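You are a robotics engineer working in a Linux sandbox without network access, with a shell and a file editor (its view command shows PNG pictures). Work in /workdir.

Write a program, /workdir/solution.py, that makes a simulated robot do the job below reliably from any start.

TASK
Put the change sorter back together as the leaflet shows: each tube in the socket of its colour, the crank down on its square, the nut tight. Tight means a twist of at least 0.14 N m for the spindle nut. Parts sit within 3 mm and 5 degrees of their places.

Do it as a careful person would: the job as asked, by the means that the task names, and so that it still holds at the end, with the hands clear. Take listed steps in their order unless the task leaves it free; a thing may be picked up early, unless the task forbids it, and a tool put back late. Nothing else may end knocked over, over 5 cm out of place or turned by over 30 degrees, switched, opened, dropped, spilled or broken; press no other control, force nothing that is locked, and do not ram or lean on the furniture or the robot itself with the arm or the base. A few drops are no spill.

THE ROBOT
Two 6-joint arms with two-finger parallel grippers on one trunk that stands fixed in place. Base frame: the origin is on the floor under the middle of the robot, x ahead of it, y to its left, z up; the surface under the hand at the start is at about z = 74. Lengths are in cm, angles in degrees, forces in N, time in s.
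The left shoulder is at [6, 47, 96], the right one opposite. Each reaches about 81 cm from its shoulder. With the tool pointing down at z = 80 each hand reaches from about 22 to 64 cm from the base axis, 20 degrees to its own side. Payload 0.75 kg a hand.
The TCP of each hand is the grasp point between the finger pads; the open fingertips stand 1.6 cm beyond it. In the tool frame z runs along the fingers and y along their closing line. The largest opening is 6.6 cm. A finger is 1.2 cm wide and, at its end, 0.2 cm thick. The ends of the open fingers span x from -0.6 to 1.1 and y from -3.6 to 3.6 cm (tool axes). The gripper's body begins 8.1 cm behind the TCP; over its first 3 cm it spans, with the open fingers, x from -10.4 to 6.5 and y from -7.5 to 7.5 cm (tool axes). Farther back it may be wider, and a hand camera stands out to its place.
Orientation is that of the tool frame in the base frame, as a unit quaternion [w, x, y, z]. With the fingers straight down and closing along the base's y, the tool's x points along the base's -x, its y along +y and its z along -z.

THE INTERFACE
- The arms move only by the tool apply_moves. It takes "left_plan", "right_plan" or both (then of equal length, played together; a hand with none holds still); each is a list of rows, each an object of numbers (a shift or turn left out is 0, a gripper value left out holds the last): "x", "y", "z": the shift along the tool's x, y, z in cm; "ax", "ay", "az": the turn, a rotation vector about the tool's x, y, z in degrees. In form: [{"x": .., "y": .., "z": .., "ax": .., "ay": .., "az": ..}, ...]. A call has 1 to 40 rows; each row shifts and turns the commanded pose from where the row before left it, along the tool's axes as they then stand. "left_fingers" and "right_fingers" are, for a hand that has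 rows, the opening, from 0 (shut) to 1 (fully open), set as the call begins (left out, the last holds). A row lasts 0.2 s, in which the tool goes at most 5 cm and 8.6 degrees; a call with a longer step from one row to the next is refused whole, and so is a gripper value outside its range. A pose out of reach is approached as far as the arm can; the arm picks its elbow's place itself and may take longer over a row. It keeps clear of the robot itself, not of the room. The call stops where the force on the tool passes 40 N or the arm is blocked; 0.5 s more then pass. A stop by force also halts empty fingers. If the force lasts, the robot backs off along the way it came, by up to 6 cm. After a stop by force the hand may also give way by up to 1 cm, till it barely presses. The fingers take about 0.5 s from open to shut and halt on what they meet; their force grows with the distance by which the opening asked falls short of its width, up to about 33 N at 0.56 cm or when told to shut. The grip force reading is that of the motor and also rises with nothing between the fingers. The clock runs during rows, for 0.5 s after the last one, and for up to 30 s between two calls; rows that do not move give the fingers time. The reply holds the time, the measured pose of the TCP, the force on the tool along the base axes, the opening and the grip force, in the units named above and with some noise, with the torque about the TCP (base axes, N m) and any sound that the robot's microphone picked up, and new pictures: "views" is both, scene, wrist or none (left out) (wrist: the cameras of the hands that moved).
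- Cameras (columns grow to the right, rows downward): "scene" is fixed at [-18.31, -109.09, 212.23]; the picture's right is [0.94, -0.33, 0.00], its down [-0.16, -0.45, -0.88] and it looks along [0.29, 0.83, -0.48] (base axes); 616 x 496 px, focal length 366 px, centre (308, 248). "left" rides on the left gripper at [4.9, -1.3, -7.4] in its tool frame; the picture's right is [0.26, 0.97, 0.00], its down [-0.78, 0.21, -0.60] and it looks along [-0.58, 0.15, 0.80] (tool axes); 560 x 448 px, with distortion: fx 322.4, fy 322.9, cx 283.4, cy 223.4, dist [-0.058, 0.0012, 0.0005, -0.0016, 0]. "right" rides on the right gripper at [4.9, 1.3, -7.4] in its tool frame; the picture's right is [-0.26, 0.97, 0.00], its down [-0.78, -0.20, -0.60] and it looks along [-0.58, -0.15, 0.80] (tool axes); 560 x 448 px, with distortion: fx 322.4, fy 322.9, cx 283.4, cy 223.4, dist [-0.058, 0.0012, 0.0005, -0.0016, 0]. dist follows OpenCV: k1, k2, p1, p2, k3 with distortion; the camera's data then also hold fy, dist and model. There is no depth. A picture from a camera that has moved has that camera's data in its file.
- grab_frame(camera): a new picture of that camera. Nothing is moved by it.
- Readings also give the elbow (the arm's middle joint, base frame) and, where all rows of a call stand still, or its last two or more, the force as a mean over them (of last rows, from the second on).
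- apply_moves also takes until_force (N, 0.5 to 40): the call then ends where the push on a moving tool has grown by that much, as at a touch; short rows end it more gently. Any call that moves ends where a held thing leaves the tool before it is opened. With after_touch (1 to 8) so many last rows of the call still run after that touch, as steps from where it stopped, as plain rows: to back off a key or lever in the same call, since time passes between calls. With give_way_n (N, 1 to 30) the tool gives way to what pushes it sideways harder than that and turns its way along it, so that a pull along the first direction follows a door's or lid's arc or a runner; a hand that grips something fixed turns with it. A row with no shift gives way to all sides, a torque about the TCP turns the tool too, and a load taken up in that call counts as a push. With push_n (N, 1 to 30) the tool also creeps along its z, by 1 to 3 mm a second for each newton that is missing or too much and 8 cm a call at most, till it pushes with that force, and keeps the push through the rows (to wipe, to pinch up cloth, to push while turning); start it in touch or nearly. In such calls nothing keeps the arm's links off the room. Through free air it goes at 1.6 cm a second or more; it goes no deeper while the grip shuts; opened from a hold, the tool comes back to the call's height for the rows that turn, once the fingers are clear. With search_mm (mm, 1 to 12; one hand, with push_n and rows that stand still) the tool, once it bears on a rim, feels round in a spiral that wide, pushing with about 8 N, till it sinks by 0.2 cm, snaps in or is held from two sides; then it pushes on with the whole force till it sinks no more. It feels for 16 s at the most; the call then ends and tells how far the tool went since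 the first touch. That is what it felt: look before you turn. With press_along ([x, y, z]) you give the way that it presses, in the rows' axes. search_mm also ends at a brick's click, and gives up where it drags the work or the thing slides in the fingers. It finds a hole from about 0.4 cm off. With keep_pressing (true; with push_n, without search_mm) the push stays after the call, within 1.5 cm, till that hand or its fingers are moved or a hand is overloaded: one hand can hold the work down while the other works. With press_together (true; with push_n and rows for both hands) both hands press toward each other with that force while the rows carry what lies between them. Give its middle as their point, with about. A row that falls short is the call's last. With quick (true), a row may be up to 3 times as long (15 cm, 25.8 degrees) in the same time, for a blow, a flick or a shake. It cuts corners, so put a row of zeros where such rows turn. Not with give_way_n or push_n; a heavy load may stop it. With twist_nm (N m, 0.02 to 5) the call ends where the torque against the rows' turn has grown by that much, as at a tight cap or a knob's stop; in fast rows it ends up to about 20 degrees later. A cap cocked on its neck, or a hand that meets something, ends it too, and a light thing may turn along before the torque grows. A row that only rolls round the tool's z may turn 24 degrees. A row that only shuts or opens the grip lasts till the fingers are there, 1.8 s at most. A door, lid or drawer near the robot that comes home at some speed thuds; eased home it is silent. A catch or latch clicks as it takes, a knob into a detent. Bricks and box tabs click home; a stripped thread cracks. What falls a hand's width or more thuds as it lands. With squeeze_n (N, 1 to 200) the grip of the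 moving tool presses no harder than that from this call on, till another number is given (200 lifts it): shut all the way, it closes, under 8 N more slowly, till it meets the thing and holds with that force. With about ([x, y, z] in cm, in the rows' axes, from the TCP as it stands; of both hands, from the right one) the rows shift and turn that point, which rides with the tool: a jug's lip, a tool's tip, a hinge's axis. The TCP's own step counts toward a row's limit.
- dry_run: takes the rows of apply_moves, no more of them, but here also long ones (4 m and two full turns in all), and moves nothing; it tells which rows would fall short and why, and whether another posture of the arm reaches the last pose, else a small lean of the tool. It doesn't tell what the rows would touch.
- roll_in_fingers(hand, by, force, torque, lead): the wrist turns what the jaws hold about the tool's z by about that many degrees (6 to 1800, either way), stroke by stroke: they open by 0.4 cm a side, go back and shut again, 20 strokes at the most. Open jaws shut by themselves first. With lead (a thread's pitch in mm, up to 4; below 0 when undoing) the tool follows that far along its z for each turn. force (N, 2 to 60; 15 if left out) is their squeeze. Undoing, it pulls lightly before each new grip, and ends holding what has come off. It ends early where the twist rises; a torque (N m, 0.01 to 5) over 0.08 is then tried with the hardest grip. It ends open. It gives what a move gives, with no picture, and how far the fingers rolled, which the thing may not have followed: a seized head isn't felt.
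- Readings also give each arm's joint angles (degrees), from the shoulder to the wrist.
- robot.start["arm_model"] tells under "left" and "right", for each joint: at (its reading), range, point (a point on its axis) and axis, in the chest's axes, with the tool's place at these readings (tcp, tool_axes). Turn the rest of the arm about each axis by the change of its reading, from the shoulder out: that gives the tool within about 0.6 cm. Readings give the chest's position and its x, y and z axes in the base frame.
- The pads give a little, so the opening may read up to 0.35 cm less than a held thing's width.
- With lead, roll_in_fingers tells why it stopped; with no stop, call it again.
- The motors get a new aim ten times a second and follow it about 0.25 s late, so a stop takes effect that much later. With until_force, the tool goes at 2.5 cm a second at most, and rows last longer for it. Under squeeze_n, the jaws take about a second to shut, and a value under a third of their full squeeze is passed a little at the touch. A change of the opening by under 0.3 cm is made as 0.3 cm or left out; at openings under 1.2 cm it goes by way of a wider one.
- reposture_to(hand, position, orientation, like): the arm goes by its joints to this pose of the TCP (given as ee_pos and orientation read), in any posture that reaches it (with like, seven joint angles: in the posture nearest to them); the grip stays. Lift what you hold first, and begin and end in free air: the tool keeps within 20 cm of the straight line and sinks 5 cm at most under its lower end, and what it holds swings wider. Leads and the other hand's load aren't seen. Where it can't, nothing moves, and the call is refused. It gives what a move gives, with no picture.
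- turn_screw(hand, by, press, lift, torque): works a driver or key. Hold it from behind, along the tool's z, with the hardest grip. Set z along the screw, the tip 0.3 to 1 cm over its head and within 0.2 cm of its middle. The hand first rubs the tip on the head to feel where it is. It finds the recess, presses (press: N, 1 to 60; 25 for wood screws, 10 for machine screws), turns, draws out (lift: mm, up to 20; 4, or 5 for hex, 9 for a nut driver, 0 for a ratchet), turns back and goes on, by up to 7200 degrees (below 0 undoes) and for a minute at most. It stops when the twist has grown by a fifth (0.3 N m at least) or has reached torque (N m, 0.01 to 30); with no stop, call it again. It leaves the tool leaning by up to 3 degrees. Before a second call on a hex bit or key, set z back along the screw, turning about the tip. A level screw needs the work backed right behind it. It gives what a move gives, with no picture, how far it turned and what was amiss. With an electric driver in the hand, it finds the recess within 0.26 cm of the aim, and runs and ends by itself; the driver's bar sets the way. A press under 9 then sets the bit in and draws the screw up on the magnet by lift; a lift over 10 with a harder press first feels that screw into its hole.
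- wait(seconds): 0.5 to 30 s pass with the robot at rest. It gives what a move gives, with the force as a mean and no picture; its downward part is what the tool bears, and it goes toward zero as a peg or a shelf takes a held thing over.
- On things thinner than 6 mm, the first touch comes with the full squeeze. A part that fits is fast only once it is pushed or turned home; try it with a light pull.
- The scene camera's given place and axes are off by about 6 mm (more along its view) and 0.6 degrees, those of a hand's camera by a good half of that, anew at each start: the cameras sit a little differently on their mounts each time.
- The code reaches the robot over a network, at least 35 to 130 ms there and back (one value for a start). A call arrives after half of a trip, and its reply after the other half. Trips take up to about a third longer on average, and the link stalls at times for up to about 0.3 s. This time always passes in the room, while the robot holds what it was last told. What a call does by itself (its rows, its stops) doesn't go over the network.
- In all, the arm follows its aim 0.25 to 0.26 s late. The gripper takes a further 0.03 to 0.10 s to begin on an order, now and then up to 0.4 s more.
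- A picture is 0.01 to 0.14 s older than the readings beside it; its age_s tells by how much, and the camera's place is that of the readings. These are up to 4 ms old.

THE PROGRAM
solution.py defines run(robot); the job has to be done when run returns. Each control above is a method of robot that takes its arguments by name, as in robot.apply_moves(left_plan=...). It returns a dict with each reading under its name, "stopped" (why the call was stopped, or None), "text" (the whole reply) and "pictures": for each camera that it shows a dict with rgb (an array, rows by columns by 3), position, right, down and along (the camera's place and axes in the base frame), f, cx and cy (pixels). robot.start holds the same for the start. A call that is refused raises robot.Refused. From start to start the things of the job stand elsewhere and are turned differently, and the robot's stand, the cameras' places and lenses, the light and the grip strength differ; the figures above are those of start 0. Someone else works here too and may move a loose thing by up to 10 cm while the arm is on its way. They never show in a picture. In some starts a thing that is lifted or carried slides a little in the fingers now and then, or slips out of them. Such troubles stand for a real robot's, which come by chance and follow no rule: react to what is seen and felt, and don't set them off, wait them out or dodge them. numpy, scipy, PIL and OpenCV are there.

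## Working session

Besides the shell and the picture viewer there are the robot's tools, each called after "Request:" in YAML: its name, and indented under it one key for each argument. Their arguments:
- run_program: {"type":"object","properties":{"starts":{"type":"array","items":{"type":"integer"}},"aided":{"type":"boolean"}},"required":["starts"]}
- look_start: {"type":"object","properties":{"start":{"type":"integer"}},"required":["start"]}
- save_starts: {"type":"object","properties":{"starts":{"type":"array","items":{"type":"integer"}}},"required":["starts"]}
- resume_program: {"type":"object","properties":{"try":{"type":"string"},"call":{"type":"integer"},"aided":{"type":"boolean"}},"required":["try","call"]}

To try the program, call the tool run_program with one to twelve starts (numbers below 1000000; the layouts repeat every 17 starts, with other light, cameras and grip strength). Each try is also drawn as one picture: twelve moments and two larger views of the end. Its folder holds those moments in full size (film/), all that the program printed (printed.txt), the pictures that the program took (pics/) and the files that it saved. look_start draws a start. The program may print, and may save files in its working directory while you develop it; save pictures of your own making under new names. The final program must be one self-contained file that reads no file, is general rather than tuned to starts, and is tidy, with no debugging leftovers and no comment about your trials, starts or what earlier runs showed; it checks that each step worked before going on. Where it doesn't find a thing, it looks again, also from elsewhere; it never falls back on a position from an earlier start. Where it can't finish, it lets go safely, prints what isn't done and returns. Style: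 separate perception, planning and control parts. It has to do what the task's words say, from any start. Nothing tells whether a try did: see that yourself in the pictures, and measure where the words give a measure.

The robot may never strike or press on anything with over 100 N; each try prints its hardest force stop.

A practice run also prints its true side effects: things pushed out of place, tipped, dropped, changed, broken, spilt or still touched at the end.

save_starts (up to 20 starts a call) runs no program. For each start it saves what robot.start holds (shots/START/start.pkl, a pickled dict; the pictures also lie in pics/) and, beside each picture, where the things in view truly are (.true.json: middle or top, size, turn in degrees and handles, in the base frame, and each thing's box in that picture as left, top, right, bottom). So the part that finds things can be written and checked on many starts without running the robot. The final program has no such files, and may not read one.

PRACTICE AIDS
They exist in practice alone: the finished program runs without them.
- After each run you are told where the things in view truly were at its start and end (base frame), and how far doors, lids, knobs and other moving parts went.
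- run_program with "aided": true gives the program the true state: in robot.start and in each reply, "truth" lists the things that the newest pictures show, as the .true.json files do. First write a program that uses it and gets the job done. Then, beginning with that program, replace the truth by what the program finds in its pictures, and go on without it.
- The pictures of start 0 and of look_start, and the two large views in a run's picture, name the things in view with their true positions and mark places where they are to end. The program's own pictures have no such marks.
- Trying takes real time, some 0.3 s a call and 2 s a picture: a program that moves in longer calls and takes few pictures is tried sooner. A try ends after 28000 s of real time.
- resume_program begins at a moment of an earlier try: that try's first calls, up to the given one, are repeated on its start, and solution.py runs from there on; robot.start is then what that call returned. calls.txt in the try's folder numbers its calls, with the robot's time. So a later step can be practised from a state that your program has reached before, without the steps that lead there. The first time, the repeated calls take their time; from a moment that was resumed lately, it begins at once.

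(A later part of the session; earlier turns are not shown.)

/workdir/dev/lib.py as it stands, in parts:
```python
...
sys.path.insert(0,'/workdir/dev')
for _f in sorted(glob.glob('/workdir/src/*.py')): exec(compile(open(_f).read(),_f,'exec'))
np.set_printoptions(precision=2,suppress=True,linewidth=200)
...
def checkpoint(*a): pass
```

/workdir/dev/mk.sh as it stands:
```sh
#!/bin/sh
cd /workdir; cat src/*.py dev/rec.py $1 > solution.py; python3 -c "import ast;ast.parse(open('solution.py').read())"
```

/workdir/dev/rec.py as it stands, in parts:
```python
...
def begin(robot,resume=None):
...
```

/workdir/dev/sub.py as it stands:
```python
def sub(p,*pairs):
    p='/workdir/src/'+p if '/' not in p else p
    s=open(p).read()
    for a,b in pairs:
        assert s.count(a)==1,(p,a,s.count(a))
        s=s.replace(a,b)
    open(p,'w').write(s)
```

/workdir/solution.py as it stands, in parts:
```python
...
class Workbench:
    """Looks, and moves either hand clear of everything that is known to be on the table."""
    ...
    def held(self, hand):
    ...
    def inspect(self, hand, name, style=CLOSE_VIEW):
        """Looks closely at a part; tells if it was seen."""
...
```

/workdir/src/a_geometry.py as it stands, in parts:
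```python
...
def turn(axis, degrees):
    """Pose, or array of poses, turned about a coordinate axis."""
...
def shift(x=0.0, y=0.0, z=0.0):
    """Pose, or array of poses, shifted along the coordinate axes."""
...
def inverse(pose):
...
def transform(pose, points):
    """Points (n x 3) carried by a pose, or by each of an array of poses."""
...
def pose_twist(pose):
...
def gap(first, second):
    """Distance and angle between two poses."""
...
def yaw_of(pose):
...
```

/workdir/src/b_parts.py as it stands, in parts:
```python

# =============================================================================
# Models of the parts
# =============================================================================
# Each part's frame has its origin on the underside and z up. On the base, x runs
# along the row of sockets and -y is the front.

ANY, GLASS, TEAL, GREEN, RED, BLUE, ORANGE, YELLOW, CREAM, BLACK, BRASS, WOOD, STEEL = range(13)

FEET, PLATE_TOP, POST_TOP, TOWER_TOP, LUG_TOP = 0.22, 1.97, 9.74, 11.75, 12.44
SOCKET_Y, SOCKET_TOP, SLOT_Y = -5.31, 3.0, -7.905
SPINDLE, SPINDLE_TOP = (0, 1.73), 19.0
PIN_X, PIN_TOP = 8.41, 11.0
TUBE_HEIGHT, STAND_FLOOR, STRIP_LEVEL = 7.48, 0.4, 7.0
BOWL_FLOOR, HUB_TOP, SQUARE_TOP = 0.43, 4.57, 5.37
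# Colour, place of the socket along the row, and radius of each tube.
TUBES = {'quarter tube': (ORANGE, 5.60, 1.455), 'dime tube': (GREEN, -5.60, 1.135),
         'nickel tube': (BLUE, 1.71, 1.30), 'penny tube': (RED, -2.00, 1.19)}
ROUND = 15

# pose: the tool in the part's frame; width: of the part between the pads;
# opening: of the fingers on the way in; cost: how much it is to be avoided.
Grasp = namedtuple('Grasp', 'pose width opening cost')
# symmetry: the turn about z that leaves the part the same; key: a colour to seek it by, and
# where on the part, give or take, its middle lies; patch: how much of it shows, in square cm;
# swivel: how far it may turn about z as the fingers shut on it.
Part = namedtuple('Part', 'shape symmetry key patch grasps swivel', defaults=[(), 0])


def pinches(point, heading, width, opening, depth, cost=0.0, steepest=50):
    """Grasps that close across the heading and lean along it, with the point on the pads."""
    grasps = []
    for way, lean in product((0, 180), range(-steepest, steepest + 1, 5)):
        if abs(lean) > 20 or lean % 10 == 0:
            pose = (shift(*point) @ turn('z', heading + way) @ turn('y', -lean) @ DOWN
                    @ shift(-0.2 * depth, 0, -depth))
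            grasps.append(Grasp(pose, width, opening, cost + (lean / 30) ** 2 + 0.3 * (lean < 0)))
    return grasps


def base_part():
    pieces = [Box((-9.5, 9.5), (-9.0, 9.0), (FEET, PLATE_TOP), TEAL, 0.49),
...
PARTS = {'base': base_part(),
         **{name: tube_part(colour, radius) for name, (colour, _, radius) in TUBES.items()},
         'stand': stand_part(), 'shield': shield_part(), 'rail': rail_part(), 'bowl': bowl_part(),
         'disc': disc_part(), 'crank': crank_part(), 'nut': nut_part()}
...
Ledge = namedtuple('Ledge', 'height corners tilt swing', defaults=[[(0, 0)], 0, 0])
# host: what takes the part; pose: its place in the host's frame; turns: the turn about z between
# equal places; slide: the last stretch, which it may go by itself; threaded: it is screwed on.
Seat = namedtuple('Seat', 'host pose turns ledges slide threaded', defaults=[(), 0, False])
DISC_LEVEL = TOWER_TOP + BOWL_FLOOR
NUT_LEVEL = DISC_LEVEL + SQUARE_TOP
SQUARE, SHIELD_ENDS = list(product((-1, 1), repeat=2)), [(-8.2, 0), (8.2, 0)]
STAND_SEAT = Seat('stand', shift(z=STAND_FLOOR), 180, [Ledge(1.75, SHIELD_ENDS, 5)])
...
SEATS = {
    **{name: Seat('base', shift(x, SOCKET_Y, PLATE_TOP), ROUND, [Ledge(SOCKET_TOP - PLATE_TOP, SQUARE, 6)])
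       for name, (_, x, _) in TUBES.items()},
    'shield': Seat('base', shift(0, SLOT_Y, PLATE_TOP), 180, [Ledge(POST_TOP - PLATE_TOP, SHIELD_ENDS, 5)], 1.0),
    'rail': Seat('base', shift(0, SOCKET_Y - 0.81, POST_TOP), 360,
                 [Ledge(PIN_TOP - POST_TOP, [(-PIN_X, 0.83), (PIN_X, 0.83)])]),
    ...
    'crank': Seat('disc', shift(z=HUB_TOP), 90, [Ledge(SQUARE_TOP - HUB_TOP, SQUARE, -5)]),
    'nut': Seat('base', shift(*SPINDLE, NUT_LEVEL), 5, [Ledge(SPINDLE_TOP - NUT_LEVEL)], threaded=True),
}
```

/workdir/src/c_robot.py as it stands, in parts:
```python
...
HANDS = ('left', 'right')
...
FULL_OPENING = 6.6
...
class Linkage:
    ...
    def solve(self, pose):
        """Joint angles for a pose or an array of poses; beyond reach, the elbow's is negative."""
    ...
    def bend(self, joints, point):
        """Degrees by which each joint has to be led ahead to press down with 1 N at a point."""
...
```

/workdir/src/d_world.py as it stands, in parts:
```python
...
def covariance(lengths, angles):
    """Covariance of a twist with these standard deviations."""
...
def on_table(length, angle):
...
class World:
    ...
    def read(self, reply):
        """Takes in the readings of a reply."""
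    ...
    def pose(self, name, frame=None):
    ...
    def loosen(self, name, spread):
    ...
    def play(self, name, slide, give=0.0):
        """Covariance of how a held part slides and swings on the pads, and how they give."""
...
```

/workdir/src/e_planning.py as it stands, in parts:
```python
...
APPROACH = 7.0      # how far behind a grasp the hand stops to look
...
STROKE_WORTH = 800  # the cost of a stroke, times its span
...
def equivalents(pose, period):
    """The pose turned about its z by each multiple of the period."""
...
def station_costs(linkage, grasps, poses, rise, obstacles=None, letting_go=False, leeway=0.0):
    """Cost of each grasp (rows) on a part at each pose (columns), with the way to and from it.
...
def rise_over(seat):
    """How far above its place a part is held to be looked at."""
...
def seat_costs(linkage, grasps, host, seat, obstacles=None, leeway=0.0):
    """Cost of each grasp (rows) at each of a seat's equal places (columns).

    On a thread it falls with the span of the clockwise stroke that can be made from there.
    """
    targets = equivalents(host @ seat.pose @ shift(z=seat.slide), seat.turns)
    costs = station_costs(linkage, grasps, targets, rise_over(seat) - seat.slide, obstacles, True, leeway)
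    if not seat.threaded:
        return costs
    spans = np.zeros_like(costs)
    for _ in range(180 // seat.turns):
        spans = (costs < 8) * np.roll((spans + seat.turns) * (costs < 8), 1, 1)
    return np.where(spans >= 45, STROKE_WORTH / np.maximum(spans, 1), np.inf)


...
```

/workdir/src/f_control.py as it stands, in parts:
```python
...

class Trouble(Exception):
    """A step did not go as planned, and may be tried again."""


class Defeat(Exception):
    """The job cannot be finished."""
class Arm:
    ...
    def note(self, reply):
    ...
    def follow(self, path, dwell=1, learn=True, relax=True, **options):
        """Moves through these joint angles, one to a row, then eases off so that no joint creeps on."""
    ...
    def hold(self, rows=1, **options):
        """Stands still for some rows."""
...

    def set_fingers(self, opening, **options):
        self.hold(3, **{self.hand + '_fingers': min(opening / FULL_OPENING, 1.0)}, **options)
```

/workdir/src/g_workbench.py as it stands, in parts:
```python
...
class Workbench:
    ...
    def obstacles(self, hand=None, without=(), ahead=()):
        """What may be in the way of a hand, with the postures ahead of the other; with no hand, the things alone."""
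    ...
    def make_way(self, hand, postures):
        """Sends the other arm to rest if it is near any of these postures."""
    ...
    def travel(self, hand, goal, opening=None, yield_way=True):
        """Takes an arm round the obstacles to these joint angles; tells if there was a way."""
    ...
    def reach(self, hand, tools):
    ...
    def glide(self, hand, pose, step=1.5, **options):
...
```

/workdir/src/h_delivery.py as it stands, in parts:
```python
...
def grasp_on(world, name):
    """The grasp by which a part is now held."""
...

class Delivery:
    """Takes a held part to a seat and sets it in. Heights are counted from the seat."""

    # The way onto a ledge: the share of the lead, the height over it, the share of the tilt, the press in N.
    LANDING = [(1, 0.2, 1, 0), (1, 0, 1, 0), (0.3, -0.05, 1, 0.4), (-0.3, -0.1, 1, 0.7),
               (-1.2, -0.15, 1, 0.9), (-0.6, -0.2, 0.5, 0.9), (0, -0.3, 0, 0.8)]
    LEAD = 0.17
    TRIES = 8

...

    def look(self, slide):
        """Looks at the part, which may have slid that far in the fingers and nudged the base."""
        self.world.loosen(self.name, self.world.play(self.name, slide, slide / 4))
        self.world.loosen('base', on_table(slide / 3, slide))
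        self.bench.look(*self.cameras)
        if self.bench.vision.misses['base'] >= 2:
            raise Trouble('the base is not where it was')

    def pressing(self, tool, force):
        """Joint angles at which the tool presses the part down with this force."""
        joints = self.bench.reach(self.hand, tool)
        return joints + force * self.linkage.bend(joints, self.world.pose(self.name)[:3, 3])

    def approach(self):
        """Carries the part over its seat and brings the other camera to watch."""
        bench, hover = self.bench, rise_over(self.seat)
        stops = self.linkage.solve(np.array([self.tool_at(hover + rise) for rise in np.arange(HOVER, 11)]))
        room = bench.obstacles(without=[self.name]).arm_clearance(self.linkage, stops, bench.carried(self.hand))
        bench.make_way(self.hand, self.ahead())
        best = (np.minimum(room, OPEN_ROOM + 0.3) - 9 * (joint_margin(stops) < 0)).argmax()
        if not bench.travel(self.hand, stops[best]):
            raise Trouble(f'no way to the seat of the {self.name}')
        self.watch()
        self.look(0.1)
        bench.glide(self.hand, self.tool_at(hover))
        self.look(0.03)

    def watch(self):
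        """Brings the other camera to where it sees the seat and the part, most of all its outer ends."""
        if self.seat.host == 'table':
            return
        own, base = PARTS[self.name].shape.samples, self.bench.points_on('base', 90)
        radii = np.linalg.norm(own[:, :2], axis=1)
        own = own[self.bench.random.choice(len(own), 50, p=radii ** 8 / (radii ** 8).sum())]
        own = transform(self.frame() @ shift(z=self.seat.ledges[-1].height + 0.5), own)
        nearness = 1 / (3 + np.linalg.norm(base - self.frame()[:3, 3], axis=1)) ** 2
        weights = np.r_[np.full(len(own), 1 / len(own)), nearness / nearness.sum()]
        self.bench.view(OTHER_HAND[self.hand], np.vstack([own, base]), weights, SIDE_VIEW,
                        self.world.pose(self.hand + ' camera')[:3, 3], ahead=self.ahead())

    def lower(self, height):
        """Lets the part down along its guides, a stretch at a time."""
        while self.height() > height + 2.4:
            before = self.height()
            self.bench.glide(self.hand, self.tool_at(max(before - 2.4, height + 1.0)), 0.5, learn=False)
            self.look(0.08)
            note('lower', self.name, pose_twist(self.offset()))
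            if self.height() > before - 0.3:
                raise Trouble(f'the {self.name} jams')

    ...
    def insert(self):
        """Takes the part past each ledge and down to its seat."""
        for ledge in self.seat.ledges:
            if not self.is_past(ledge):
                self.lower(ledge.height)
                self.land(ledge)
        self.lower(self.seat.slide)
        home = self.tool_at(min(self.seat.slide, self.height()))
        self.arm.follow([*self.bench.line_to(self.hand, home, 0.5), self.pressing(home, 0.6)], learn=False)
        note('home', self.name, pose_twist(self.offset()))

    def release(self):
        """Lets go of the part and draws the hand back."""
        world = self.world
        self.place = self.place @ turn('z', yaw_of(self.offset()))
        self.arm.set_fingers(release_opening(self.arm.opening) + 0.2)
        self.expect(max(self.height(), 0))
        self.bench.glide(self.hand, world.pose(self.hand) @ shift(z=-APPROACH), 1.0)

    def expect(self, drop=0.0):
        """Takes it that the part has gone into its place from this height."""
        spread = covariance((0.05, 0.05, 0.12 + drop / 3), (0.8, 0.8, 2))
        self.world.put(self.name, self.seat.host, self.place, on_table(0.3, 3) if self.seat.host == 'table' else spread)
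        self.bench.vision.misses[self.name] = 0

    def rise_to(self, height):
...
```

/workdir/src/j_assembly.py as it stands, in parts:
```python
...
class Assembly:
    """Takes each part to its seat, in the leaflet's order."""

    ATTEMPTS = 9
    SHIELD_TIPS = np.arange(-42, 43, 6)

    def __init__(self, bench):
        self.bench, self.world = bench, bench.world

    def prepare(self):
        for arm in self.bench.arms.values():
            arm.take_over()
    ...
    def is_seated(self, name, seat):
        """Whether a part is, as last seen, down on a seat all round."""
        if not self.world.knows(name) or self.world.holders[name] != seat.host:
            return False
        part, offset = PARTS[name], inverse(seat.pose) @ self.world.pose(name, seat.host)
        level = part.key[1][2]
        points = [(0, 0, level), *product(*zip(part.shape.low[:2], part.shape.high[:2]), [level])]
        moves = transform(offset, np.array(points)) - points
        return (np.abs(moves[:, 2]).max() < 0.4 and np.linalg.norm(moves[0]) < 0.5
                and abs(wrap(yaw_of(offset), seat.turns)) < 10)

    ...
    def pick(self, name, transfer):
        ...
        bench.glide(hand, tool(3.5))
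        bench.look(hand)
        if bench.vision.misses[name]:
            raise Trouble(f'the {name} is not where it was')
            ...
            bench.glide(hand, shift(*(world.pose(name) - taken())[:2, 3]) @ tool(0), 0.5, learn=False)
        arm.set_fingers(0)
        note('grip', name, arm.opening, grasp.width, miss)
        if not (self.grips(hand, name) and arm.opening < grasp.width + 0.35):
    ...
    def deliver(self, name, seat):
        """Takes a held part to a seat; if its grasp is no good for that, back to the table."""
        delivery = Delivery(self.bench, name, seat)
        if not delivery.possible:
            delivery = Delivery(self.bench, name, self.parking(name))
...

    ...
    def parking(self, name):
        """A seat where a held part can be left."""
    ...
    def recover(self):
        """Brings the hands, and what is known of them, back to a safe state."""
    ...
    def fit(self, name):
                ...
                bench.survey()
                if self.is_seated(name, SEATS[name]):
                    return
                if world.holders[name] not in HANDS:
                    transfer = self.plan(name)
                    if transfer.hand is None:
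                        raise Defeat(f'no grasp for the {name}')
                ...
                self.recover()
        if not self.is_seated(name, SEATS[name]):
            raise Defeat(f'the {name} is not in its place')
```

```bash
cd /workdir && cp -r src src_old2 && python3 - <<'E'
import sys;sys.path.insert(0,'dev')
from sub import sub
sub('b_parts.py',
("""equal places; slide: the last stretch, which it may go by itself; threaded: it is screwed on.
Seat = namedtuple('Seat', 'host pose turns ledges slide threaded', defaults=[(), 0, False])""",
"""equal places; slide: the last stretch, which it may go by itself; thread: how far down it is screwed from there.
Seat = namedtuple('Seat', 'host pose turns ledges slide thread', defaults=[(), 0, 0])"""),
("NUT_LEVEL = DISC_LEVEL + SQUARE_TOP\n","THREAD_TOP, THREAD_LENGTH, THREAD_PITCH = 18.57, 0.76, 0.125\n"),
("shift(*SPINDLE, NUT_LEVEL), 5, [Ledge(SPINDLE_TOP - NUT_LEVEL)], threaded=True),","shift(*SPINDLE, THREAD_TOP), 5, [Ledge(SPINDLE_TOP - THREAD_TOP)], thread=THREAD_LENGTH),"))
sub('e_planning.py',("""    targets = equivalents(host @ seat.pose @ shift(z=seat.slide), seat.turns)
    costs = station_costs(linkage, grasps, targets, rise_over(seat) - seat.slide, obstacles, True, leeway)
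    if not seat.threaded:""","""    lowest = seat.slide - seat.thread
    targets = equivalents(host @ seat.pose @ shift(z=lowest), seat.turns)
    costs = station_costs(linkage, grasps, targets, rise_over(seat) - lowest, obstacles, True, leeway)
    if not seat.thread:"""))
sub('f_control.py',("""    def set_fingers(self, opening, **options):
        self.hold(3, **{self.hand + '_fingers': min(opening / FULL_OPENING, 1.0)}, **options)
""","""    def set_fingers(self, opening, **options):
        self.hold(3, **{self.hand + '_fingers': min(opening / FULL_OPENING, 1.0)}, **options)

    def shut(self, squeeze=HARDEST):
        self.set_fingers(0, squeeze_n=squeeze)

    def twist(self):
        \"\"\"The torque about the vertical on the tool, with the joints' friction in it.\"\"\"
        return self.reply[self.hand + '_wrist_torque'][2]
"""),
("""class Trouble(Exception):""","""HARDEST = 200       # the squeeze that sets the fingers no limit


class Trouble(Exception):"""))
sub('j_assembly.py',("        arm.set_fingers(0)\n","        arm.shut()\n"),
("""        level = part.key[1][2]
""","""        offset = shift(z=np.clip(-offset[2, 3], 0, seat.thread)) @ offset
        level = part.key[1][2]
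"""),
("""                if self.is_seated(name, SEATS[name]):
                    return
                if world""","""                if self.is_seated(name, SEATS[name]):
                    if seat.thread:
                        Tightening(bench).run()
                    return
                if world"""),
("""        if not self.is_seated(name, SEATS[name]):
            raise Defeat(f'the {name} is not in its place')""","""        raise Defeat(f'the {name} could not be fitted')"""),
("ATTEMPTS = 9","ATTEMPTS = 10"),
("                    if seat.thread:","                    if SEATS[name].thread:"))
s=open('src/h_delivery.py').read()
a=s.index('class Delivery:');b=s.index('    def approach(self):');c=s.index('    def watch(self):');d=s.index('    def lower(self, height):')
approach,watch,rest=s[b:c],s[c:d],s[d:]
head=s[:a]+'''class Station:
    """A hand at work on a part over its seat, with the other camera watching. Heights count from the seat."""

    def __init__(self, bench, name, seat, grasps):
        """Chooses the best of each hand's grasps, and of the seat's equal places."""
        self.bench, self.world, self.name, self.seat = bench, bench.world, name, seat
        choices = []
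        for hand, options in grasps.items():
            costs = seat_costs(self.world.linkages[hand], options, self.world.pose(seat.host), seat,
                               bench.obstacles(without=[name]), leeway=0.3)
            choices += [(row.min(), hand, grasp, row.argmin()) for grasp, row in zip(options, costs)]
        self.cost, self.hand, self.grasp, index = min(choices, key=lambda choice: choice[0] + choice[2].cost)
        self.place = equivalents(seat.pose, seat.turns)[index]
        self.span = STROKE_WORTH / self.cost if seat.thread else 0
        self.arm, self.linkage = bench.arms[self.hand], self.world.linkages[self.hand]
        self.cameras = (self.hand,) if seat.host == 'table' else HANDS
        note('station', name, seat.host, self.hand, self.cost, self.span)

    def frame(self):
        return self.world.pose(self.seat.host) @ self.place

    def grip(self):
        """The pose of the tool in the part's frame."""
        return self.grasp.pose

    def tool_at(self, height, aside=np.eye(4)):
        """The pose of the tool that holds the part at this height, and so far from over its place."""
        return self.frame() @ shift(z=height) @ aside @ self.grip()

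    def offset(self):
        """The part's pose, seen from its place."""
        return inverse(self.frame()) @ self.world.pose(self.name)

    def height(self):
        return self.offset()[2, 3]

    def ahead(self):
        """Postures that the arm is going to take."""
        low = self.tool_at(self.seat.slide, turn('z', -np.arange(0, self.span + 1, 15)))
        return self.linkage.solve(np.array([self.tool_at(rise_over(self.seat)), *low, *(low @ shift(z=-APPROACH))]))

'''+watch+'''    def look(self, slide):
        """Looks at the part and the base, which a slide of that length may have nudged."""
        self.world.loosen('base', on_table(slide / 3, slide))
        self.bench.look(*self.cameras)
        if self.bench.vision.misses['base'] >= 2:
            raise Trouble('the base is not where it was')


class Delivery(Station):
    """Takes a held part to a seat and sets it in."""

    # The way onto a ledge: the share of the lead, the height over it, the share of the tilt, the press in N.
    LANDING = [(1, 0.2, 1, 0), (1, 0, 1, 0), (0.3, -0.05, 1, 0.4), (-0.3, -0.1, 1, 0.7),
               (-1.2, -0.15, 1, 0.9), (-0.6, -0.2, 0.5, 0.9), (0, -0.3, 0, 0.8)]
    LEAD = 0.17
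    TRIES = 8

    def __init__(self, bench, name, seat):
        super().__init__(bench, name, seat, {bench.world.holders[name]: [grasp_on(bench.world, name)]})

    def grip(self):
        return self.world.pose(self.hand, self.name)

    def is_past(self, ledge):
        corners = transform(self.offset(), np.pad(ledge.corners, [(0, 0), (0, 1)]))
        return corners[:, 2].max() < ledge.height - 0.25

    def look(self, slide):
        """Looks at the part, which may have slid that far in the fingers."""
        self.world.loosen(self.name, self.world.play(self.name, slide, slide / 4))
        super().look(slide)

    def pressing(self, tool, force):
        """Joint angles at which the tool presses the part down with this force."""
        joints = self.bench.reach(self.hand, tool)
        return joints + force * self.linkage.bend(joints, self.world.pose(self.name)[:3, 3])

'''+approach+rest
open('src/h_delivery.py','w').write(head)
sub('h_delivery.py',("""        note('home', self.name, pose_twist(self.offset()))
""","""        note('home', self.name, pose_twist(self.offset()))
        if self.seat.thread:
            self.start_thread()

    def start_thread(self):
        \"\"\"Gives the nut a first stroke, pressing it down, and tries with a light pull whether it has caught.\"\"\"
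        self.arm.shut(8)
        turns = turn('z', -np.linspace(0, self.span, int(self.span / 6)))
        self.arm.follow([self.pressing(tool, 1.5) for tool in self.tool_at(0, turns)], learn=False)
        self.bench.glide(self.hand, self.tool_at(0.8, turns[-1]), 0.4, learn=False)
        self.look(0.15)
        note('pulled', pose_twist(self.offset()))
        if not self.is_past(self.seat.ledges[0]):
            raise Trouble('the thread has not caught')
        self.bench.glide(self.hand, self.tool_at(self.height(), turns[-1]), learn=False)
"""))
sub('j_assembly.py',("if not delivery.possible:","if np.isinf(delivery.cost):"))
open('src/i_tightening.py','w').write('''

# =============================================================================
# Control: running the nut down and tightening it
# =============================================================================

class Tightening(Station):
    """Turns the nut in strokes about the spindle. The pads slip on it, so that the squeeze limits the twist."""

    SQUEEZES = (3, 15, 24, HARDEST)
    WANTED_TWIST, LEAST_TWIST = 0.28, 0.2       # N m, over what the arm's friction gives
    OPENING, HEADROOM = 4.2, 0.15
    ROUNDS, HARD_ROUNDS = 45, 5

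    def __init__(self, bench):
        super().__init__(bench, 'nut', SEATS['nut'], dict.fromkeys(HANDS, PARTS['nut'].grasps))
        if np.isinf(self.cost):
            raise Defeat('no hand can turn the nut')
        self.idle_twists = None

    def remaining(self):
        """How far the nut still has to go down."""
        return self.height() + self.seat.thread

    def tools(self, angles, lift=0.0):
        """Poses of the tool round the nut, at these angles of the stroke."""
        return self.tool_at(self.height() + self.HEADROOM + lift, turn('z', -np.asarray(angles)))

    def look(self, slide):
        """Looks at the nut, which may have gone down that far, and the crank, which turns freely."""
        self.world.loosen('nut', covariance((0, 0, slide), 0))
        self.world.loosen('disc', covariance(0, (0, 0, 3)))
        super().look(slide)
        if self.bench.vision.misses['nut'] >= 2:
            raise Trouble('the nut is not on the spindle')

    def approach(self):
        """Brings the open fingers round the nut."""
        bench = self.bench
        bench.make_way(self.hand, self.ahead())
        if not bench.travel(self.hand, self.linkage.solve(self.tools(0) @ shift(z=-APPROACH)), self.OPENING):
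            raise Trouble('no way to the nut')
        self.watch()
        self.look(0.2)
        bench.glide(self.hand, self.tools(0) @ shift(z=-2.5))
        self.look(0.1)
        bench.glide(self.hand, self.tools(0))

    def sweep(self, end, lift=0.0, **options):
        """Swings the hand about the spindle to this angle of the stroke."""
        start = -yaw_of(inverse(self.tools(self.span / 2) @ inverse(self.grip()))
                        @ self.world.pose(self.hand) @ inverse(self.grip())) + self.span / 2
        angles = np.linspace(start, end, int(abs(end - start) / 7.5) + 2)[1:]
        self.arm.follow(self.bench.reach(self.hand, self.tools(angles, lift * (angles != end))), **options)

    def stroke(self, squeeze, stages):
        """One clockwise stroke, with open fingers if there is no squeeze; returns the twist after each stage."""
        twists = np.full(stages, np.nan)
        if gap(self.world.pose(self.hand), self.tools(0))[0] > 0.25:
            self.bench.glide(self.hand, self.tools(0), learn=False)
        if squeeze:
            self.arm.shut(squeeze)
        try:
            for stage in range(stages):
                self.sweep(self.span * (stage + 1) / stages, learn=False, relax=False)
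                twists[stage] = self.arm.twist()
        except Trouble as trouble:
            note('stroke cut short', trouble)
        self.arm.set_fingers(self.OPENING)
        self.sweep(0, 0.2)
        return twists

    def measured_stroke(self, squeeze):
        """One stroke; returns the greatest twist in it, less that of a stroke with open fingers."""
        stages = int(self.span / 25) + 1
        if self.idle_twists is None:
            self.idle_twists = self.stroke(None, stages)
        twists = self.stroke(squeeze, stages) - self.idle_twists
        note('twists', squeeze, twists, self.idle_twists)
        return np.nan_to_num(twists).max()

    def run(self):
        """Runs the nut down with a light squeeze, and squeezes harder each time it goes no further."""
        self.approach()
        advance, stalls, twist = THREAD_PITCH * self.span / 360, 0, 0
        for _ in range(self.ROUNDS):
            before = self.remaining()
            strokes = 1 if stalls else int(np.clip(before / advance + 1, 1, 3))
            if stalls:
                twist = max(twist, self.measured_stroke(self.SQUEEZES[min(stalls, len(self.SQUEEZES) - 1)]))
            else:
                for _ in range(strokes):
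                    self.stroke(self.SQUEEZES[0], 1)
            self.look(0.1)
            note('strokes', strokes, stalls, self.remaining(), twist)
            if self.remaining() > 0.02 and before - self.remaining() > 0.4 * strokes * advance:
                stalls = twist = 0
            else:
                stalls += 1
            if twist >= self.WANTED_TWIST or stalls >= len(self.SQUEEZES) + self.HARD_ROUNDS:
                break
        self.bench.glide(self.hand, self.world.pose(self.hand) @ shift(z=-APPROACH), 1.0)
        if self.remaining() > 0.2 or twist < self.LEAST_TWIST:
            raise Trouble('the nut is not tight')
''')
E
cat > dev/e18.py <<'E'
def run(robot):
    j=begin(robot,('025_start42',304))
    try:
        j.fit('nut');checkpoint('done nut')
    except (Trouble,Defeat) as e: note('TROUBLE',e)
    except Exception: note(_tb.format_exc())
E
dev/mk.sh dev/e18.py; python3 dev/t_nut.py | cut -c1-120
```

```text
0 [35.08 12.99] [37.6 -9.6] l180@ -0 r105@-50 | l180@ -0 r 95@-45 | l180@ -0 r 95@-45 | l180@ -0 r105@-50
1 [54.18  1.32] [ 41.3 -15.3] l105@-45 r100@-55 | l105@-45 r100@-55 | l105@-45 r 85@-45 | l105@-45 r 85@-45
2 [40.61 -6.82] [ 58.4 -40.4] l115@-40 r180@ -0 | l115@-40 r180@ -0 | l115@-40 r180@ -0 | l115@-40 r180@ -0
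3 [54.22  6.02] [ 35.9 -22.6] l120@-40 r 45@-45 | l120@-40 r 70@-55 | l120@-40 r 70@-55 | l120@-40 r 45@-45
4 [46.71 -0.92] [ 57.2 -40.7] l125@-40 r120@-30 | l125@-40 r120@-30 | l125@-40 r120@-30 | l125@-40 r120@-30
5 [48.53 -5.  ] [ 42.  -31.4] l100@-50 r130@-25 | l100@-50 r130@-25 | l 90@-45 r130@-25 | l 90@-45 r130@-25
6 [58.53  0.  ] [39.1 -5.3] l 85@-55 r 60@-45 | l 85@-55 r 85@-55 | l 60@-45 r 85@-55 | l 60@-45 r 60@-45
7 [47.73  2.42] [28.9 -6.1] l125@-30 r110@-40 | l125@-30 r110@-40 | l125@-30 r110@-40 | l125@-30 r110@-40
8 [58.2  -4.85] [ 40.3 -25.9] l 65@-60 r 95@-45 | l 65@-60 r110@-55 | l 45@-60 r 95@-45 | l  0@ 60 r 95@-45
9 [50.32  3.12] [ 50.3 -32.4] l130@-40 r 95@-45 | l130@-40 r105@-50 | l130@-40 r 95@-45 | l130@-40 r 95@-45
10 [52.23 -0.18] [ 33.4 -12.3] l110@-50 r105@-45 | l110@-50 r105@-45 | l 95@-40 r105@-45 | l 95@-40 r105@-45
11 [55.37  2.35] [ 48.  -35.7] l105@-50 r 70@-45 | l105@-50 r 90@-55 | l 90@-40 r 90@-55 | l 90@-40 r 70@-45
12 [56.5  11.25] [45.4 -4.5] l125@-35 r  0@ 60 | l125@-35 r  0@ 60 | l125@-35 r  0@ 60 | l125@-35 r  0@ 60
13 [46.92  4.98] [ 40.6 -15.2] l145@-30 r 95@-40 | l145@-30 r110@-50 | l145@-30 r110@-50 | l145@-30 r 95@-40
14 [56.62 -3.15] [38.5 -6.6] l 75@-55 r 95@-45 | l 75@-55 r110@-55 | l 50@-45 r110@-55 | l 50@-45 r 95@-45
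15 [52.53  4.32] [ 38.3 -36.1] l115@-35 r 75@-45 | l115@-35 r 85@-50 | l115@-35 r 85@-50 | l115@-35 r 75@-45
16 [51.79  2.78] [ 48.2 -29.5] l125@-45 r 90@-45 | l125@-45 r 90@-45 | l125@-45 r100@-50 | l125@-45 r100@-50
```

Request:
resume_program:
  try: "025_start42"
  call: 304

```text
start 42: the program ran to its end; ended at 1068 s after 182 calls; force stops 0; side effects: none; picture: runs/030_start42/film.png
truly, at the start (base frame, cm): change sorter base middle [56.6, -4.2, 83.5], turned -112.0 degrees; dime tube middle [42.5, 19.1, 77.7], turned -168.0 degrees; penny tube middle [50.3, 36.9, 77.7], turned 16.0 degrees; nickel tube middle [33.1, 23.4, 77.7], turned 123.0 degrees; quarter tube middle [61.1, 25.5, 77.7], turned -97.0 degrees; front shield middle [68.1, 18.1, 78.2], turned -95.0 degrees; coin rail middle [36.6, 1.6, 74.8], turned -72.0 degrees; hopper bowl middle [58.9, -37.9, 75.9], turned 150.0 degrees; pocket disc middle [37.9, -35.8, 76.7], turned -169.0 degrees; hand crank middle [34.7, -17.3, 75.6], turned 97.0 degrees; spindle nut middle [40.3, -25.9, 74.7], turned -167.0 degrees; shield stand middle [68.3, 18.1, 75.1], turned -95.0 degrees
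truly, at the end (base frame, cm): change sorter base middle [56.6, -4.3, 83.5], turned -113.0 degrees; dime tube middle [53.8, 3.0, 79.7], turned -42.0 degrees; penny tube middle [52.4, -0.3, 79.7], turned 82.0 degrees; nickel tube middle [51.0, -3.7, 79.7], turned -151.0 degrees; quarter tube middle [49.5, -7.4, 79.7], turned -107.0 degrees; front shield middle [49.2, -1.3, 79.8], turned -113.0 degrees; coin rail middle [50.9, -2.0, 84.6], turned -113.0 degrees; hopper bowl middle [57.8, -4.7, 87.7], turned -113.0 degrees; pocket disc middle [58.1, -4.8, 89.0], turned -52.0 degrees; hand crank middle [57.5, -5.4, 92.5], turned -137.0 degrees; spindle nut middle [58.1, -4.9, 92.5], turned -4.0 degrees; shield stand middle [68.1, 18.4, 75.1], turned -91.0 degrees; leaflet middle [86.0, -25.7, 87.3], turned -90.0 degrees
```

```bash
cd /workdir && cut -c1-220 runs/030*/log.txt | head -90
```

```text
304  614 pick nut right 11.06 lean 45 tip 0 base
310  639 grip nut 2.70 2.80 [-0.00 -0.00 0.08 | 0.0 -0.3 -0.0]
312  641 station nut base right 8.42 95.00
319  669 CHECKPOINT hover nut
321  672 aimed nut [0.05 -0.02 0.38 | -0.4 -0.4 -0.2]
323  675 landed nut 0 [-0.03 -0.04 -0.00 | 0.1 -0.3 0.5] -0.43 True
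324  677 home nut [-0.02 -0.04 -0.00 | 0.1 -0.2 0.2]
328  684 pulled [-0.01 -0.09 0.00 | -1.2 -1.4 -94.9]
332  691 released nut True [0.02 0.00 -0.03 | -0.4 -0.7 0.0] True
332  691 station nut base right 8.42 95.00
352  746 strokes 3 0 0.65 0
366  783 strokes 3 0 0.55 0
380  819 strokes 3 0 0.45 0
394  856 strokes 3 0 0.36 0
410  895 strokes 3 0 0.26 0
425  932 strokes 3 0 0.17 0
439  970 strokes 3 0 0.09 0
453 1005 strokes 3 0 0.02 0
466 1031 twists 15 [0.16 0.14 0.15 0.14] [0.08 0.03 0.1  0.06]
467 1032 strokes 1 1 0.01 0.16
475 1048 twists 24 [0.21 0.25 0.02 0.19] [0.08 0.03 0.1  0.06]
476 1048 strokes 1 2 0.01 0.25
484 1064 twists 200 [0.5  0.18 0.09 0.3 ] [0.08 0.03 0.1  0.06]
485 1064 strokes 1 3 0.01 0.50
486 1068 CHECKPOINT done nut
```

```bash
cd /workdir && python3 - <<'E'
import sys;sys.path.insert(0,'dev')
from sub import sub
s=open('src/j_assembly.py').read()
s+='''
    def withdraw(self):
        """Sets down what the hands still hold, and takes them clear of the work."""
        for _ in range(3):
            try:
                self.recover()
                for hand in HANDS:
                    for name in self.bench.held(hand):
                        self.deliver(name, self.parking(name))
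                if all([self.bench.rest(hand) for hand in HANDS]):
                    return
            except Trouble as trouble:
                print(f'While clearing the hands: {trouble}.')

    def run(self):
        """Does the job as far as it can; returns the parts that are not fitted."""
        pending = list(SEATS)
        try:
            self.prepare()
            checkpoint('surveyed')
            for name in SEATS:
                self.fit(name)
                pending.remove(name)
                checkpoint('done ' + name)
            for hand in HANDS:
                self.bench.inspect(hand, 'base')
        except (Trouble, Defeat) as reason:
            print(f'Stopped: {reason}.')
        self.withdraw()
        return [name for name, seat in SEATS.items() if name in pending or not self.is_seated(name, seat)]


def run(robot):
    undone = Assembly(Workbench(robot)).run()
    print('Not done: ' + ', '.join(undone) + '.' if undone else 'The change sorter is together and its nut is tight.')
'''
open('src/j_assembly.py','w').write(s)
E
cat > dev/e19.py <<'E'
_tight0=Tightening.approach
def run(robot):
    j=begin(robot)
    try: note('UNDONE',j.run())
    except Exception: note(_tb.format_exc())
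E
cat > dev/final.py <<'E'
"""builds the final solution.py: src without the dev notes"""
import glob,re,ast,sys
s=''.join(open(f).read() for f in sorted(glob.glob('/workdir/src/*.py')))
s=re.sub(r'(?m)^\s*(note|checkpoint)\(.*\)\n','',s) if False else ''.join(l for l in s.splitlines(True) if not re.match(r'\s*(note\(|checkpoint\(|self\.log\b)',l))
s=re.sub(r"except Trouble as trouble:\n(?!\s*print)","except Trouble:\n",s)
ast.parse(s);open(sys.argv[1] if sys.argv[1:] else '/workdir/solution.py','w').write(s)
E
dev/mk.sh dev/e19.py; sed -i 's/grep -E "[^"]*"/grep -E "rouble|TROUBLE|lose|False|Error|table|twists|cut short"/' dev/sm.sh; cat dev/sm.sh
```

```text
#!/bin/sh
# usage: sm.sh runprefix : notable lines of each log
for d in /workdir/runs/$1*; do echo "== $d $(tail -1 $d/log.txt | cut -c1-100)"; grep -E "rouble|TROUBLE|lose|False|Error|table|twists|cut short" $d/log.txt | cut -c1-130; done
```

Request:
run_program:
  starts: [51,53,55,57,60,62,63,64]

```text
start 51: the program ran to its end; ended at 974 s after 415 calls; force stops 0; side effects: none; picture: runs/031_start51/film.png
truly, at the start (base frame, cm): change sorter base middle [36.8, 13.2, 83.5], turned 97.0 degrees; dime tube middle [38.3, 54.4, 77.7], turned -87.0 degrees; penny tube middle [38.5, 27.2, 77.7], turned -52.0 degrees; nickel tube middle [29.9, 28.6, 77.7], turned 161.0 degrees; quarter tube middle [66.2, 26.8, 77.7], turned 159.0 degrees; front shield middle [56.8, 43.4, 78.2], turned -85.0 degrees; coin rail middle [39.1, 41.3, 74.8], turned -86.0 degrees; hopper bowl middle [56.4, -3.8, 75.9], turned -29.0 degrees; pocket disc middle [46.9, -20.5, 76.7], turned 18.0 degrees; hand crank middle [32.9, -28.8, 75.6], turned 143.0 degrees; spindle nut middle [37.6, -9.6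, 74.7], turned -20.0 degrees; shield stand middle [56.9, 43.5, 75.1], turned -85.0 degrees
truly, at the end (base frame, cm): change sorter base middle [36.8, 11.9, 83.5], turned 102.0 degrees; dime tube middle [43.2, 7.5, 79.7], turned 75.0 degrees; front shield middle [44.5, 13.6, 79.8], turned -78.0 degrees; coin rail middle [42.8, 13.2, 84.6], turned 102.0 degrees; hopper bowl middle [35.6, 11.6, 87.7], turned 102.0 degrees; pocket disc middle [35.1, 11.5, 89.0], turned 130.0 degrees; hand crank middle [35.8, 12.0, 92.5], turned 42.0 degrees; spindle nut middle [35.2, 11.5, 92.5], turned 141.0 degrees

start 53: the program ran to its end; ended at 170 s after 63 calls; force stops 0; side effects: none; picture: runs/031_start53/film.png
truly, at the start (base frame, cm): change sorter base middle [40.4, -5.1, 83.5], turned -173.0 degrees; dime tube middle [30.9, 28.4, 77.7], turned -133.0 degrees; penny tube middle [48.9, 8.5, 77.7], turned 119.0 degrees; nickel tube middle [21.4, 16.9, 77.7], turned -89.0 degrees; quarter tube middle [37.5, 10.4, 77.7], turned -168.0 degrees; front shield middle [53.0, 22.7, 78.2], turned -108.0 degrees; coin rail middle [40.3, 32.5, 74.8], turned 92.0 degrees; hopper bowl middle [49.4, -24.8, 75.9], turned -86.0 degrees; pocket disc middle [33.8, -40.5, 76.7], turned -114.0 degrees; hand crank middle [26.9, -22.4, 75.6], turned -13.0 degrees; spindle nut middle [58.4, -40.4, 74.7], turned -163.0 degrees; shield stand middle [53.1, 22.7, 75.1], turned -108.0 degrees; leaflet middle [74.5, -20.9, 87.3], turned -90.0 degrees
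truly, at the end (base frame, cm): change sorter base middle [40.4, -5.1, 83.5], turned -173.0 degrees; dime tube middle [30.9, 28.4, 77.7], turned -133.0 degrees; penny tube middle [48.9, 8.5, 77.7], turned 119.0 degrees; nickel tube middle [21.4, 16.9, 77.7], turned -89.0 degrees; quarter tube middle [37.5, 10.4, 77.7], turned -168.0 degrees; front shield middle [53.0, 22.7, 78.2], turned -108.0 degrees; coin rail middle [40.3, 32.5, 74.8], turned 92.0 degrees; hopper bowl middle [49.4, -24.8, 75.9], turned -86.0 degrees; pocket disc middle [33.8, -40.5, 76.7], turned -114.0 degrees; hand crank middle [26.9, -22.4, 75.6], turned -13.0 degrees; spindle nut middle [58.4, -40.4, 74.7], turned -163.0 degrees
Stopped: not found: nickel tube.

start 55: the program ran to its end; ended at 871 s after 390 calls; force stops 2, the hardest at 40 N; side effects: sorter nut is still touched; picture: runs/031_start55/film.png
truly, at the start (base frame, cm): change sorter base middle [46.5, 0.8, 83.5], turned -173.0 degrees; dime tube middle [36.4, 36.2, 77.7], turned -144.0 degrees; penny tube middle [30.2, -2.9, 77.7], turned -97.0 degrees; nickel tube middle [36.2, 30.6, 77.7], turned 151.0 degrees; quarter tube middle [34.2, 15.2, 77.7], turned 10.0 degrees; front shield middle [58.6, 29.2, 78.2], turned -61.0 degrees; coin rail middle [43.7, 26.0, 74.8], turned 80.0 degrees; hopper bowl middle [51.8, -23.5, 75.9], turned -51.0 degrees; pocket disc middle [46.2, -43.9, 76.7], turned 15.0 degrees; hand crank middle [32.0, -25.3, 75.6], turned -116.0 degrees; spindle nut middle [57.2, -40.7, 74.7], turned -107.0 degrees; shield stand middle [58.7, 29.3, 75.1], turned -61.0 degrees
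truly, at the end (base frame, cm): change sorter base middle [51.9, 0.4, 84.1], turned -149.0 degrees; dime tube middle [53.8, 7.8, 79.9], turned 126.0 degrees; penny tube middle [50.7, 5.9, 80.2], turned -95.0 degrees; nickel tube middle [47.5, 4.0, 80.4], turned -13.0 degrees; quarter tube middle [44.2, 1.9, 80.7], turned 84.0 degrees; front shield middle [47.7, 7.1, 80.4], turned 31.0 degrees; coin rail middle [48.9, 5.8, 85.2], turned -149.0 degrees; hopper bowl middle [52.8, -0.6, 88.3], turned -149.0 degrees; pocket disc middle [53.1, -0.9, 89.6], turned 152.0 degrees; hand crank middle [53.8, 0.0, 93.0], turned 62.0 degrees; spindle nut middle [53.3, -0.7, 93.2], turned 116.0 degrees; shield stand middle [58.5, 29.2, 75.1], turned -61.0 degrees; leaflet middle [81.2, -25.0, 87.3], turned -103.0 degrees
Stopped: the right hand cannot reach far enough.
While clearing the hands: the right hand cannot reach far enough.
While clearing the hands: the right hand cannot reach far enough.
While clearing the hands: the right hand cannot reach far enough.

start 57: the program ran to its end; ended at 1256 s after 549 calls; force stops 0; side effects: none; picture: runs/031_start57/film.png
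truly, at the start (base frame, cm): change sorter base middle [56.8, 0.0, 83.5], turned -90.0 degrees; dime tube middle [43.4, -10.4, 77.7], turned -178.0 degrees; nickel tube middle [79.7, 30.6, 77.7], turned 90.0 degrees; quarter tube middle [44.3, 8.5, 77.7], turned 69.0 degrees; front shield middle [62.0, 24.8, 78.2], turned -102.0 degrees; coin rail middle [46.1, 24.2, 74.8], turned -47.0 degrees; hopper bowl middle [56.9, -21.1, 75.9], turned -86.0 degrees; pocket disc middle [48.0, -39.8, 76.7], turned -18.0 degrees; hand crank middle [42.3, -29.5, 75.6], turned 169.0 degrees; spindle nut middle [39.1, -5.3, 74.7], turned 161.0 degrees; shield stand middle [62.2, 24.8, 75.1], turned -102.0 degrees
truly, at the end (base frame, cm): change sorter base middle [58.0, -0.9, 83.5], turned -82.0 degrees; dime tube middle [52.0, 3.9, 79.7], turned 130.0 degrees; penny tube middle [52.5, 0.3, 79.7], turned -158.0 degrees; nickel tube middle [53.0, -3.3, 79.7], turned 83.0 degrees; quarter tube middle [53.5, -7.2, 79.7], turned 110.0 degrees; front shield middle [50.2, -1.9, 79.8], turned -82.0 degrees; coin rail middle [52.0, -1.8, 84.6], turned -82.0 degrees; hopper bowl middle [59.3, -0.8, 87.7], turned -82.0 degrees; pocket disc middle [59.7, -0.7, 89.0], turned -72.0 degrees; hand crank middle [60.5, -0.5, 92.5], turned 14.0 degrees

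start 60: the program ran to its end; ended at 1065 s after 438 calls; force stops 0; side effects: none; picture: runs/031_start60/film.png
truly, at the start (base frame, cm): change sorter base middle [49.1, 1.9, 83.5], turned -45.0 degrees; dime tube middle [61.8, 18.6, 77.7], turned -48.0 degrees; penny tube middle [30.7, 13.4, 77.7], turned -175.0 degrees; nickel tube middle [28.1, 18.5, 77.7], turned -120.0 degrees; front shield middle [55.1, 28.2, 78.2], turned -90.0 degrees; coin rail middle [42.9, 25.3, 74.8], turned 126.0 degrees; hopper bowl middle [52.7, -21.0, 75.9], turned -103.0 degrees; pocket disc middle [51.5, -46.1, 76.7], turned 33.0 degrees; hand crank middle [39.6, -24.7, 75.6], turned -86.0 degrees; spindle nut middle [50.3, -32.4, 74.7], turned -156.0 degrees; shield stand middle [55.2, 28.2, 75.1], turned -90.0 degrees; leaflet middle [79.4, -18.7, 87.3], turned -100.0 degrees
truly, at the end (base frame, cm): change sorter base middle [49.0, 1.9, 83.5], turned -45.0 degrees; dime tube middle [41.3, 2.1, 79.7], turned -54.0 degrees; penny tube middle [43.9, -0.5, 79.7], turned 153.0 degrees; nickel tube middle [46.5, -3.1, 79.7], turned 152.0 degrees; quarter tube middle [49.3, -5.8, 79.7], turned -62.0 degrees; coin rail middle [44.7, -2.5, 84.6], turned -45.0 degrees; hopper bowl middle [50.0, 2.8, 87.7], turned -45.0 degrees; pocket disc middle [50.3, 3.1, 89.0], turned 165.0 degrees; hand crank middle [50.6, 3.9, 92.5], turned 73.0 degrees; spindle nut middle [50.3, 3.1, 92.5], turned 2.0 degrees

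start 62: the program ran to its end; ended at 718 s after 322 calls; force stops 0; side effects: none; picture: runs/031_start62/film.png
truly, at the start (base frame, cm): change sorter base middle [53.7, 2.8, 83.5], turned -105.0 degrees; dime tube middle [38.2, 28.2, 77.7], turned 53.0 degrees; penny tube middle [36.2, 3.9, 77.7], turned -118.0 degrees; nickel tube middle [40.2, 20.7, 77.7], turned 72.0 degrees; quarter tube middle [43.3, 32.7, 77.7], turned -23.0 degrees; front shield middle [72.1, 24.3, 78.2], turned -110.0 degrees; coin rail middle [50.3, 25.4, 74.8], turned -93.0 degrees; hopper bowl middle [52.0, -24.5, 75.9], turned -8.0 degrees; pocket disc middle [58.2, -42.8, 76.7], turned 4.0 degrees; hand crank middle [36.4, -14.0, 75.6], turned 17.0 degrees; spindle nut middle [48.0, -35.7, 74.7], turned 126.0 degrees
truly, at the end (base frame, cm): change sorter base middle [53.6, 2.7, 83.5], turned -105.0 degrees; dime tube middle [50.0, 9.5, 79.7], turned -84.0 degrees; penny tube middle [49.0, 6.0, 79.7], turned -91.0 degrees; front shield middle [46.0, 4.8, 79.8], turned 75.0 degrees; coin rail middle [47.7, 4.3, 84.6], turned -105.0 degrees; hopper bowl middle [54.9, 2.5, 87.7], turned -107.0 degrees; pocket disc middle [55.3, 2.3, 89.0], turned 119.0 degrees; hand crank middle [40.4, -11.7, 75.2], turned 24.0 degrees
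Stopped: not found: crank.

start 63: the program ran to its end; ended at 475 s after 213 calls; force stops 0; side effects: sorter rail is still touched; picture: runs/031_start63/film.png
truly, at the start (base frame, cm): change sorter base middle [54.9, 11.9, 83.5], turned -112.0 degrees; dime tube middle [33.5, 39.8, 77.7], turned 34.0 degrees; penny tube middle [35.9, 25.6, 77.7], turned -10.0 degrees; nickel tube middle [35.4, 30.7, 77.7], turned -52.0 degrees; quarter tube middle [37.8, 15.4, 77.7], turned -177.0 degrees; front shield middle [66.5, 37.0, 78.2], turned -115.0 degrees; coin rail middle [46.0, 40.0, 74.8], turned -115.0 degrees; hopper bowl middle [51.0, -14.8, 75.9], turned -81.0 degrees; pocket disc middle [50.3, -30.0, 76.7], turned -46.0 degrees; hand crank middle [38.7, -12.4, 75.6], turned 101.0 degrees; spindle nut middle [45.4, -4.5, 74.7], turned -94.0 degrees; shield stand middle [66.6, 37.0, 75.1], turned -115.0 degrees
truly, at the end (base frame, cm): change sorter base middle [54.9, 11.9, 83.5], turned -112.0 degrees; dime tube middle [52.2, 19.1, 79.7], turned 70.0 degrees; penny tube middle [50.8, 15.7, 79.7], turned 77.0 degrees; nickel tube middle [49.3, 12.3, 79.7], turned 5.0 degrees; front shield middle [47.6, 14.9, 79.8], turned 68.0 degrees; coin rail middle [43.8, 17.4, 103.4], turned -95.0 degrees; hopper bowl middle [51.0, -14.8, 75.9], turned -81.0 degrees; pocket disc middle [50.3, -30.0, 76.7], turned -46.0 degrees; hand crank middle [38.7, -12.4, 75.6], turned 101.0 degrees; spindle nut middle [45.4, -4.5, 74.7], turned -94.0 degrees; shield stand middle [66.6, 37.0, 75.1], turned -115.0 degrees
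Stopped: not found: base, quarter tube, dime tube, nickel tube, penny tube, shield.

start 64: the program ran to its end; ended at 818 s after 348 calls; force stops 0; side effects: sorter nut is still touched; picture: runs/031_start64/film.png
truly, at the start (base frame, cm): change sorter base middle [45.2, 4.8, 83.5], turned -84.0 degrees; dime tube middle [48.9, 19.3, 77.7], turned 114.0 degrees; penny tube middle [37.9, 32.2, 77.7], turned -122.0 degrees; nickel tube middle [33.1, 33.1, 77.7], turned 17.0 degrees; quarter tube middle [59.1, 5.8, 77.7], turned -90.0 degrees; front shield middle [56.9, 30.0, 78.2], turned -103.0 degrees; coin rail middle [46.7, 31.9, 74.8], turned -98.0 degrees; hopper bowl middle [52.4, -20.2, 75.9], turned 89.0 degrees; pocket disc middle [37.2, -36.8, 76.7], turned 68.0 degrees; hand crank middle [30.5, 17.4, 75.6], turned 102.0 degrees; spindle nut middle [40.6, -15.2, 74.7], turned 87.0 degrees; shield stand middle [57.0, 29.9, 75.1], turned -103.0 degrees
truly, at the end (base frame, cm): change sorter base middle [45.2, 4.8, 83.5], turned -84.0 degrees; dime tube middle [39.4, 9.8, 79.7], turned 60.0 degrees; penny tube middle [39.7, 6.3, 79.7], turned 170.0 degrees; nickel tube middle [40.1, 2.6, 79.7], turned 148.0 degrees; quarter tube middle [40.5, -1.4, 79.7], turned -54.0 degrees; front shield middle [37.3, 4.1, 79.8], turned 96.0 degrees; coin rail middle [39.1, 4.1, 84.6], turned -84.0 degrees; hopper bowl middle [46.6, 5.0, 87.7], turned -85.0 degrees; pocket disc middle [46.8, 5.0, 89.0], turned 4.0 degrees; hand crank middle [46.8, 5.8, 92.5], turned 93.0 degrees; spindle nut middle [23.8, 47.6, 106.9], turned 109.0 degrees
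Stopped: not found: base, quarter tube, dime tube, nickel tube, penny tube, shield, rail, bowl, disc, crank.
```

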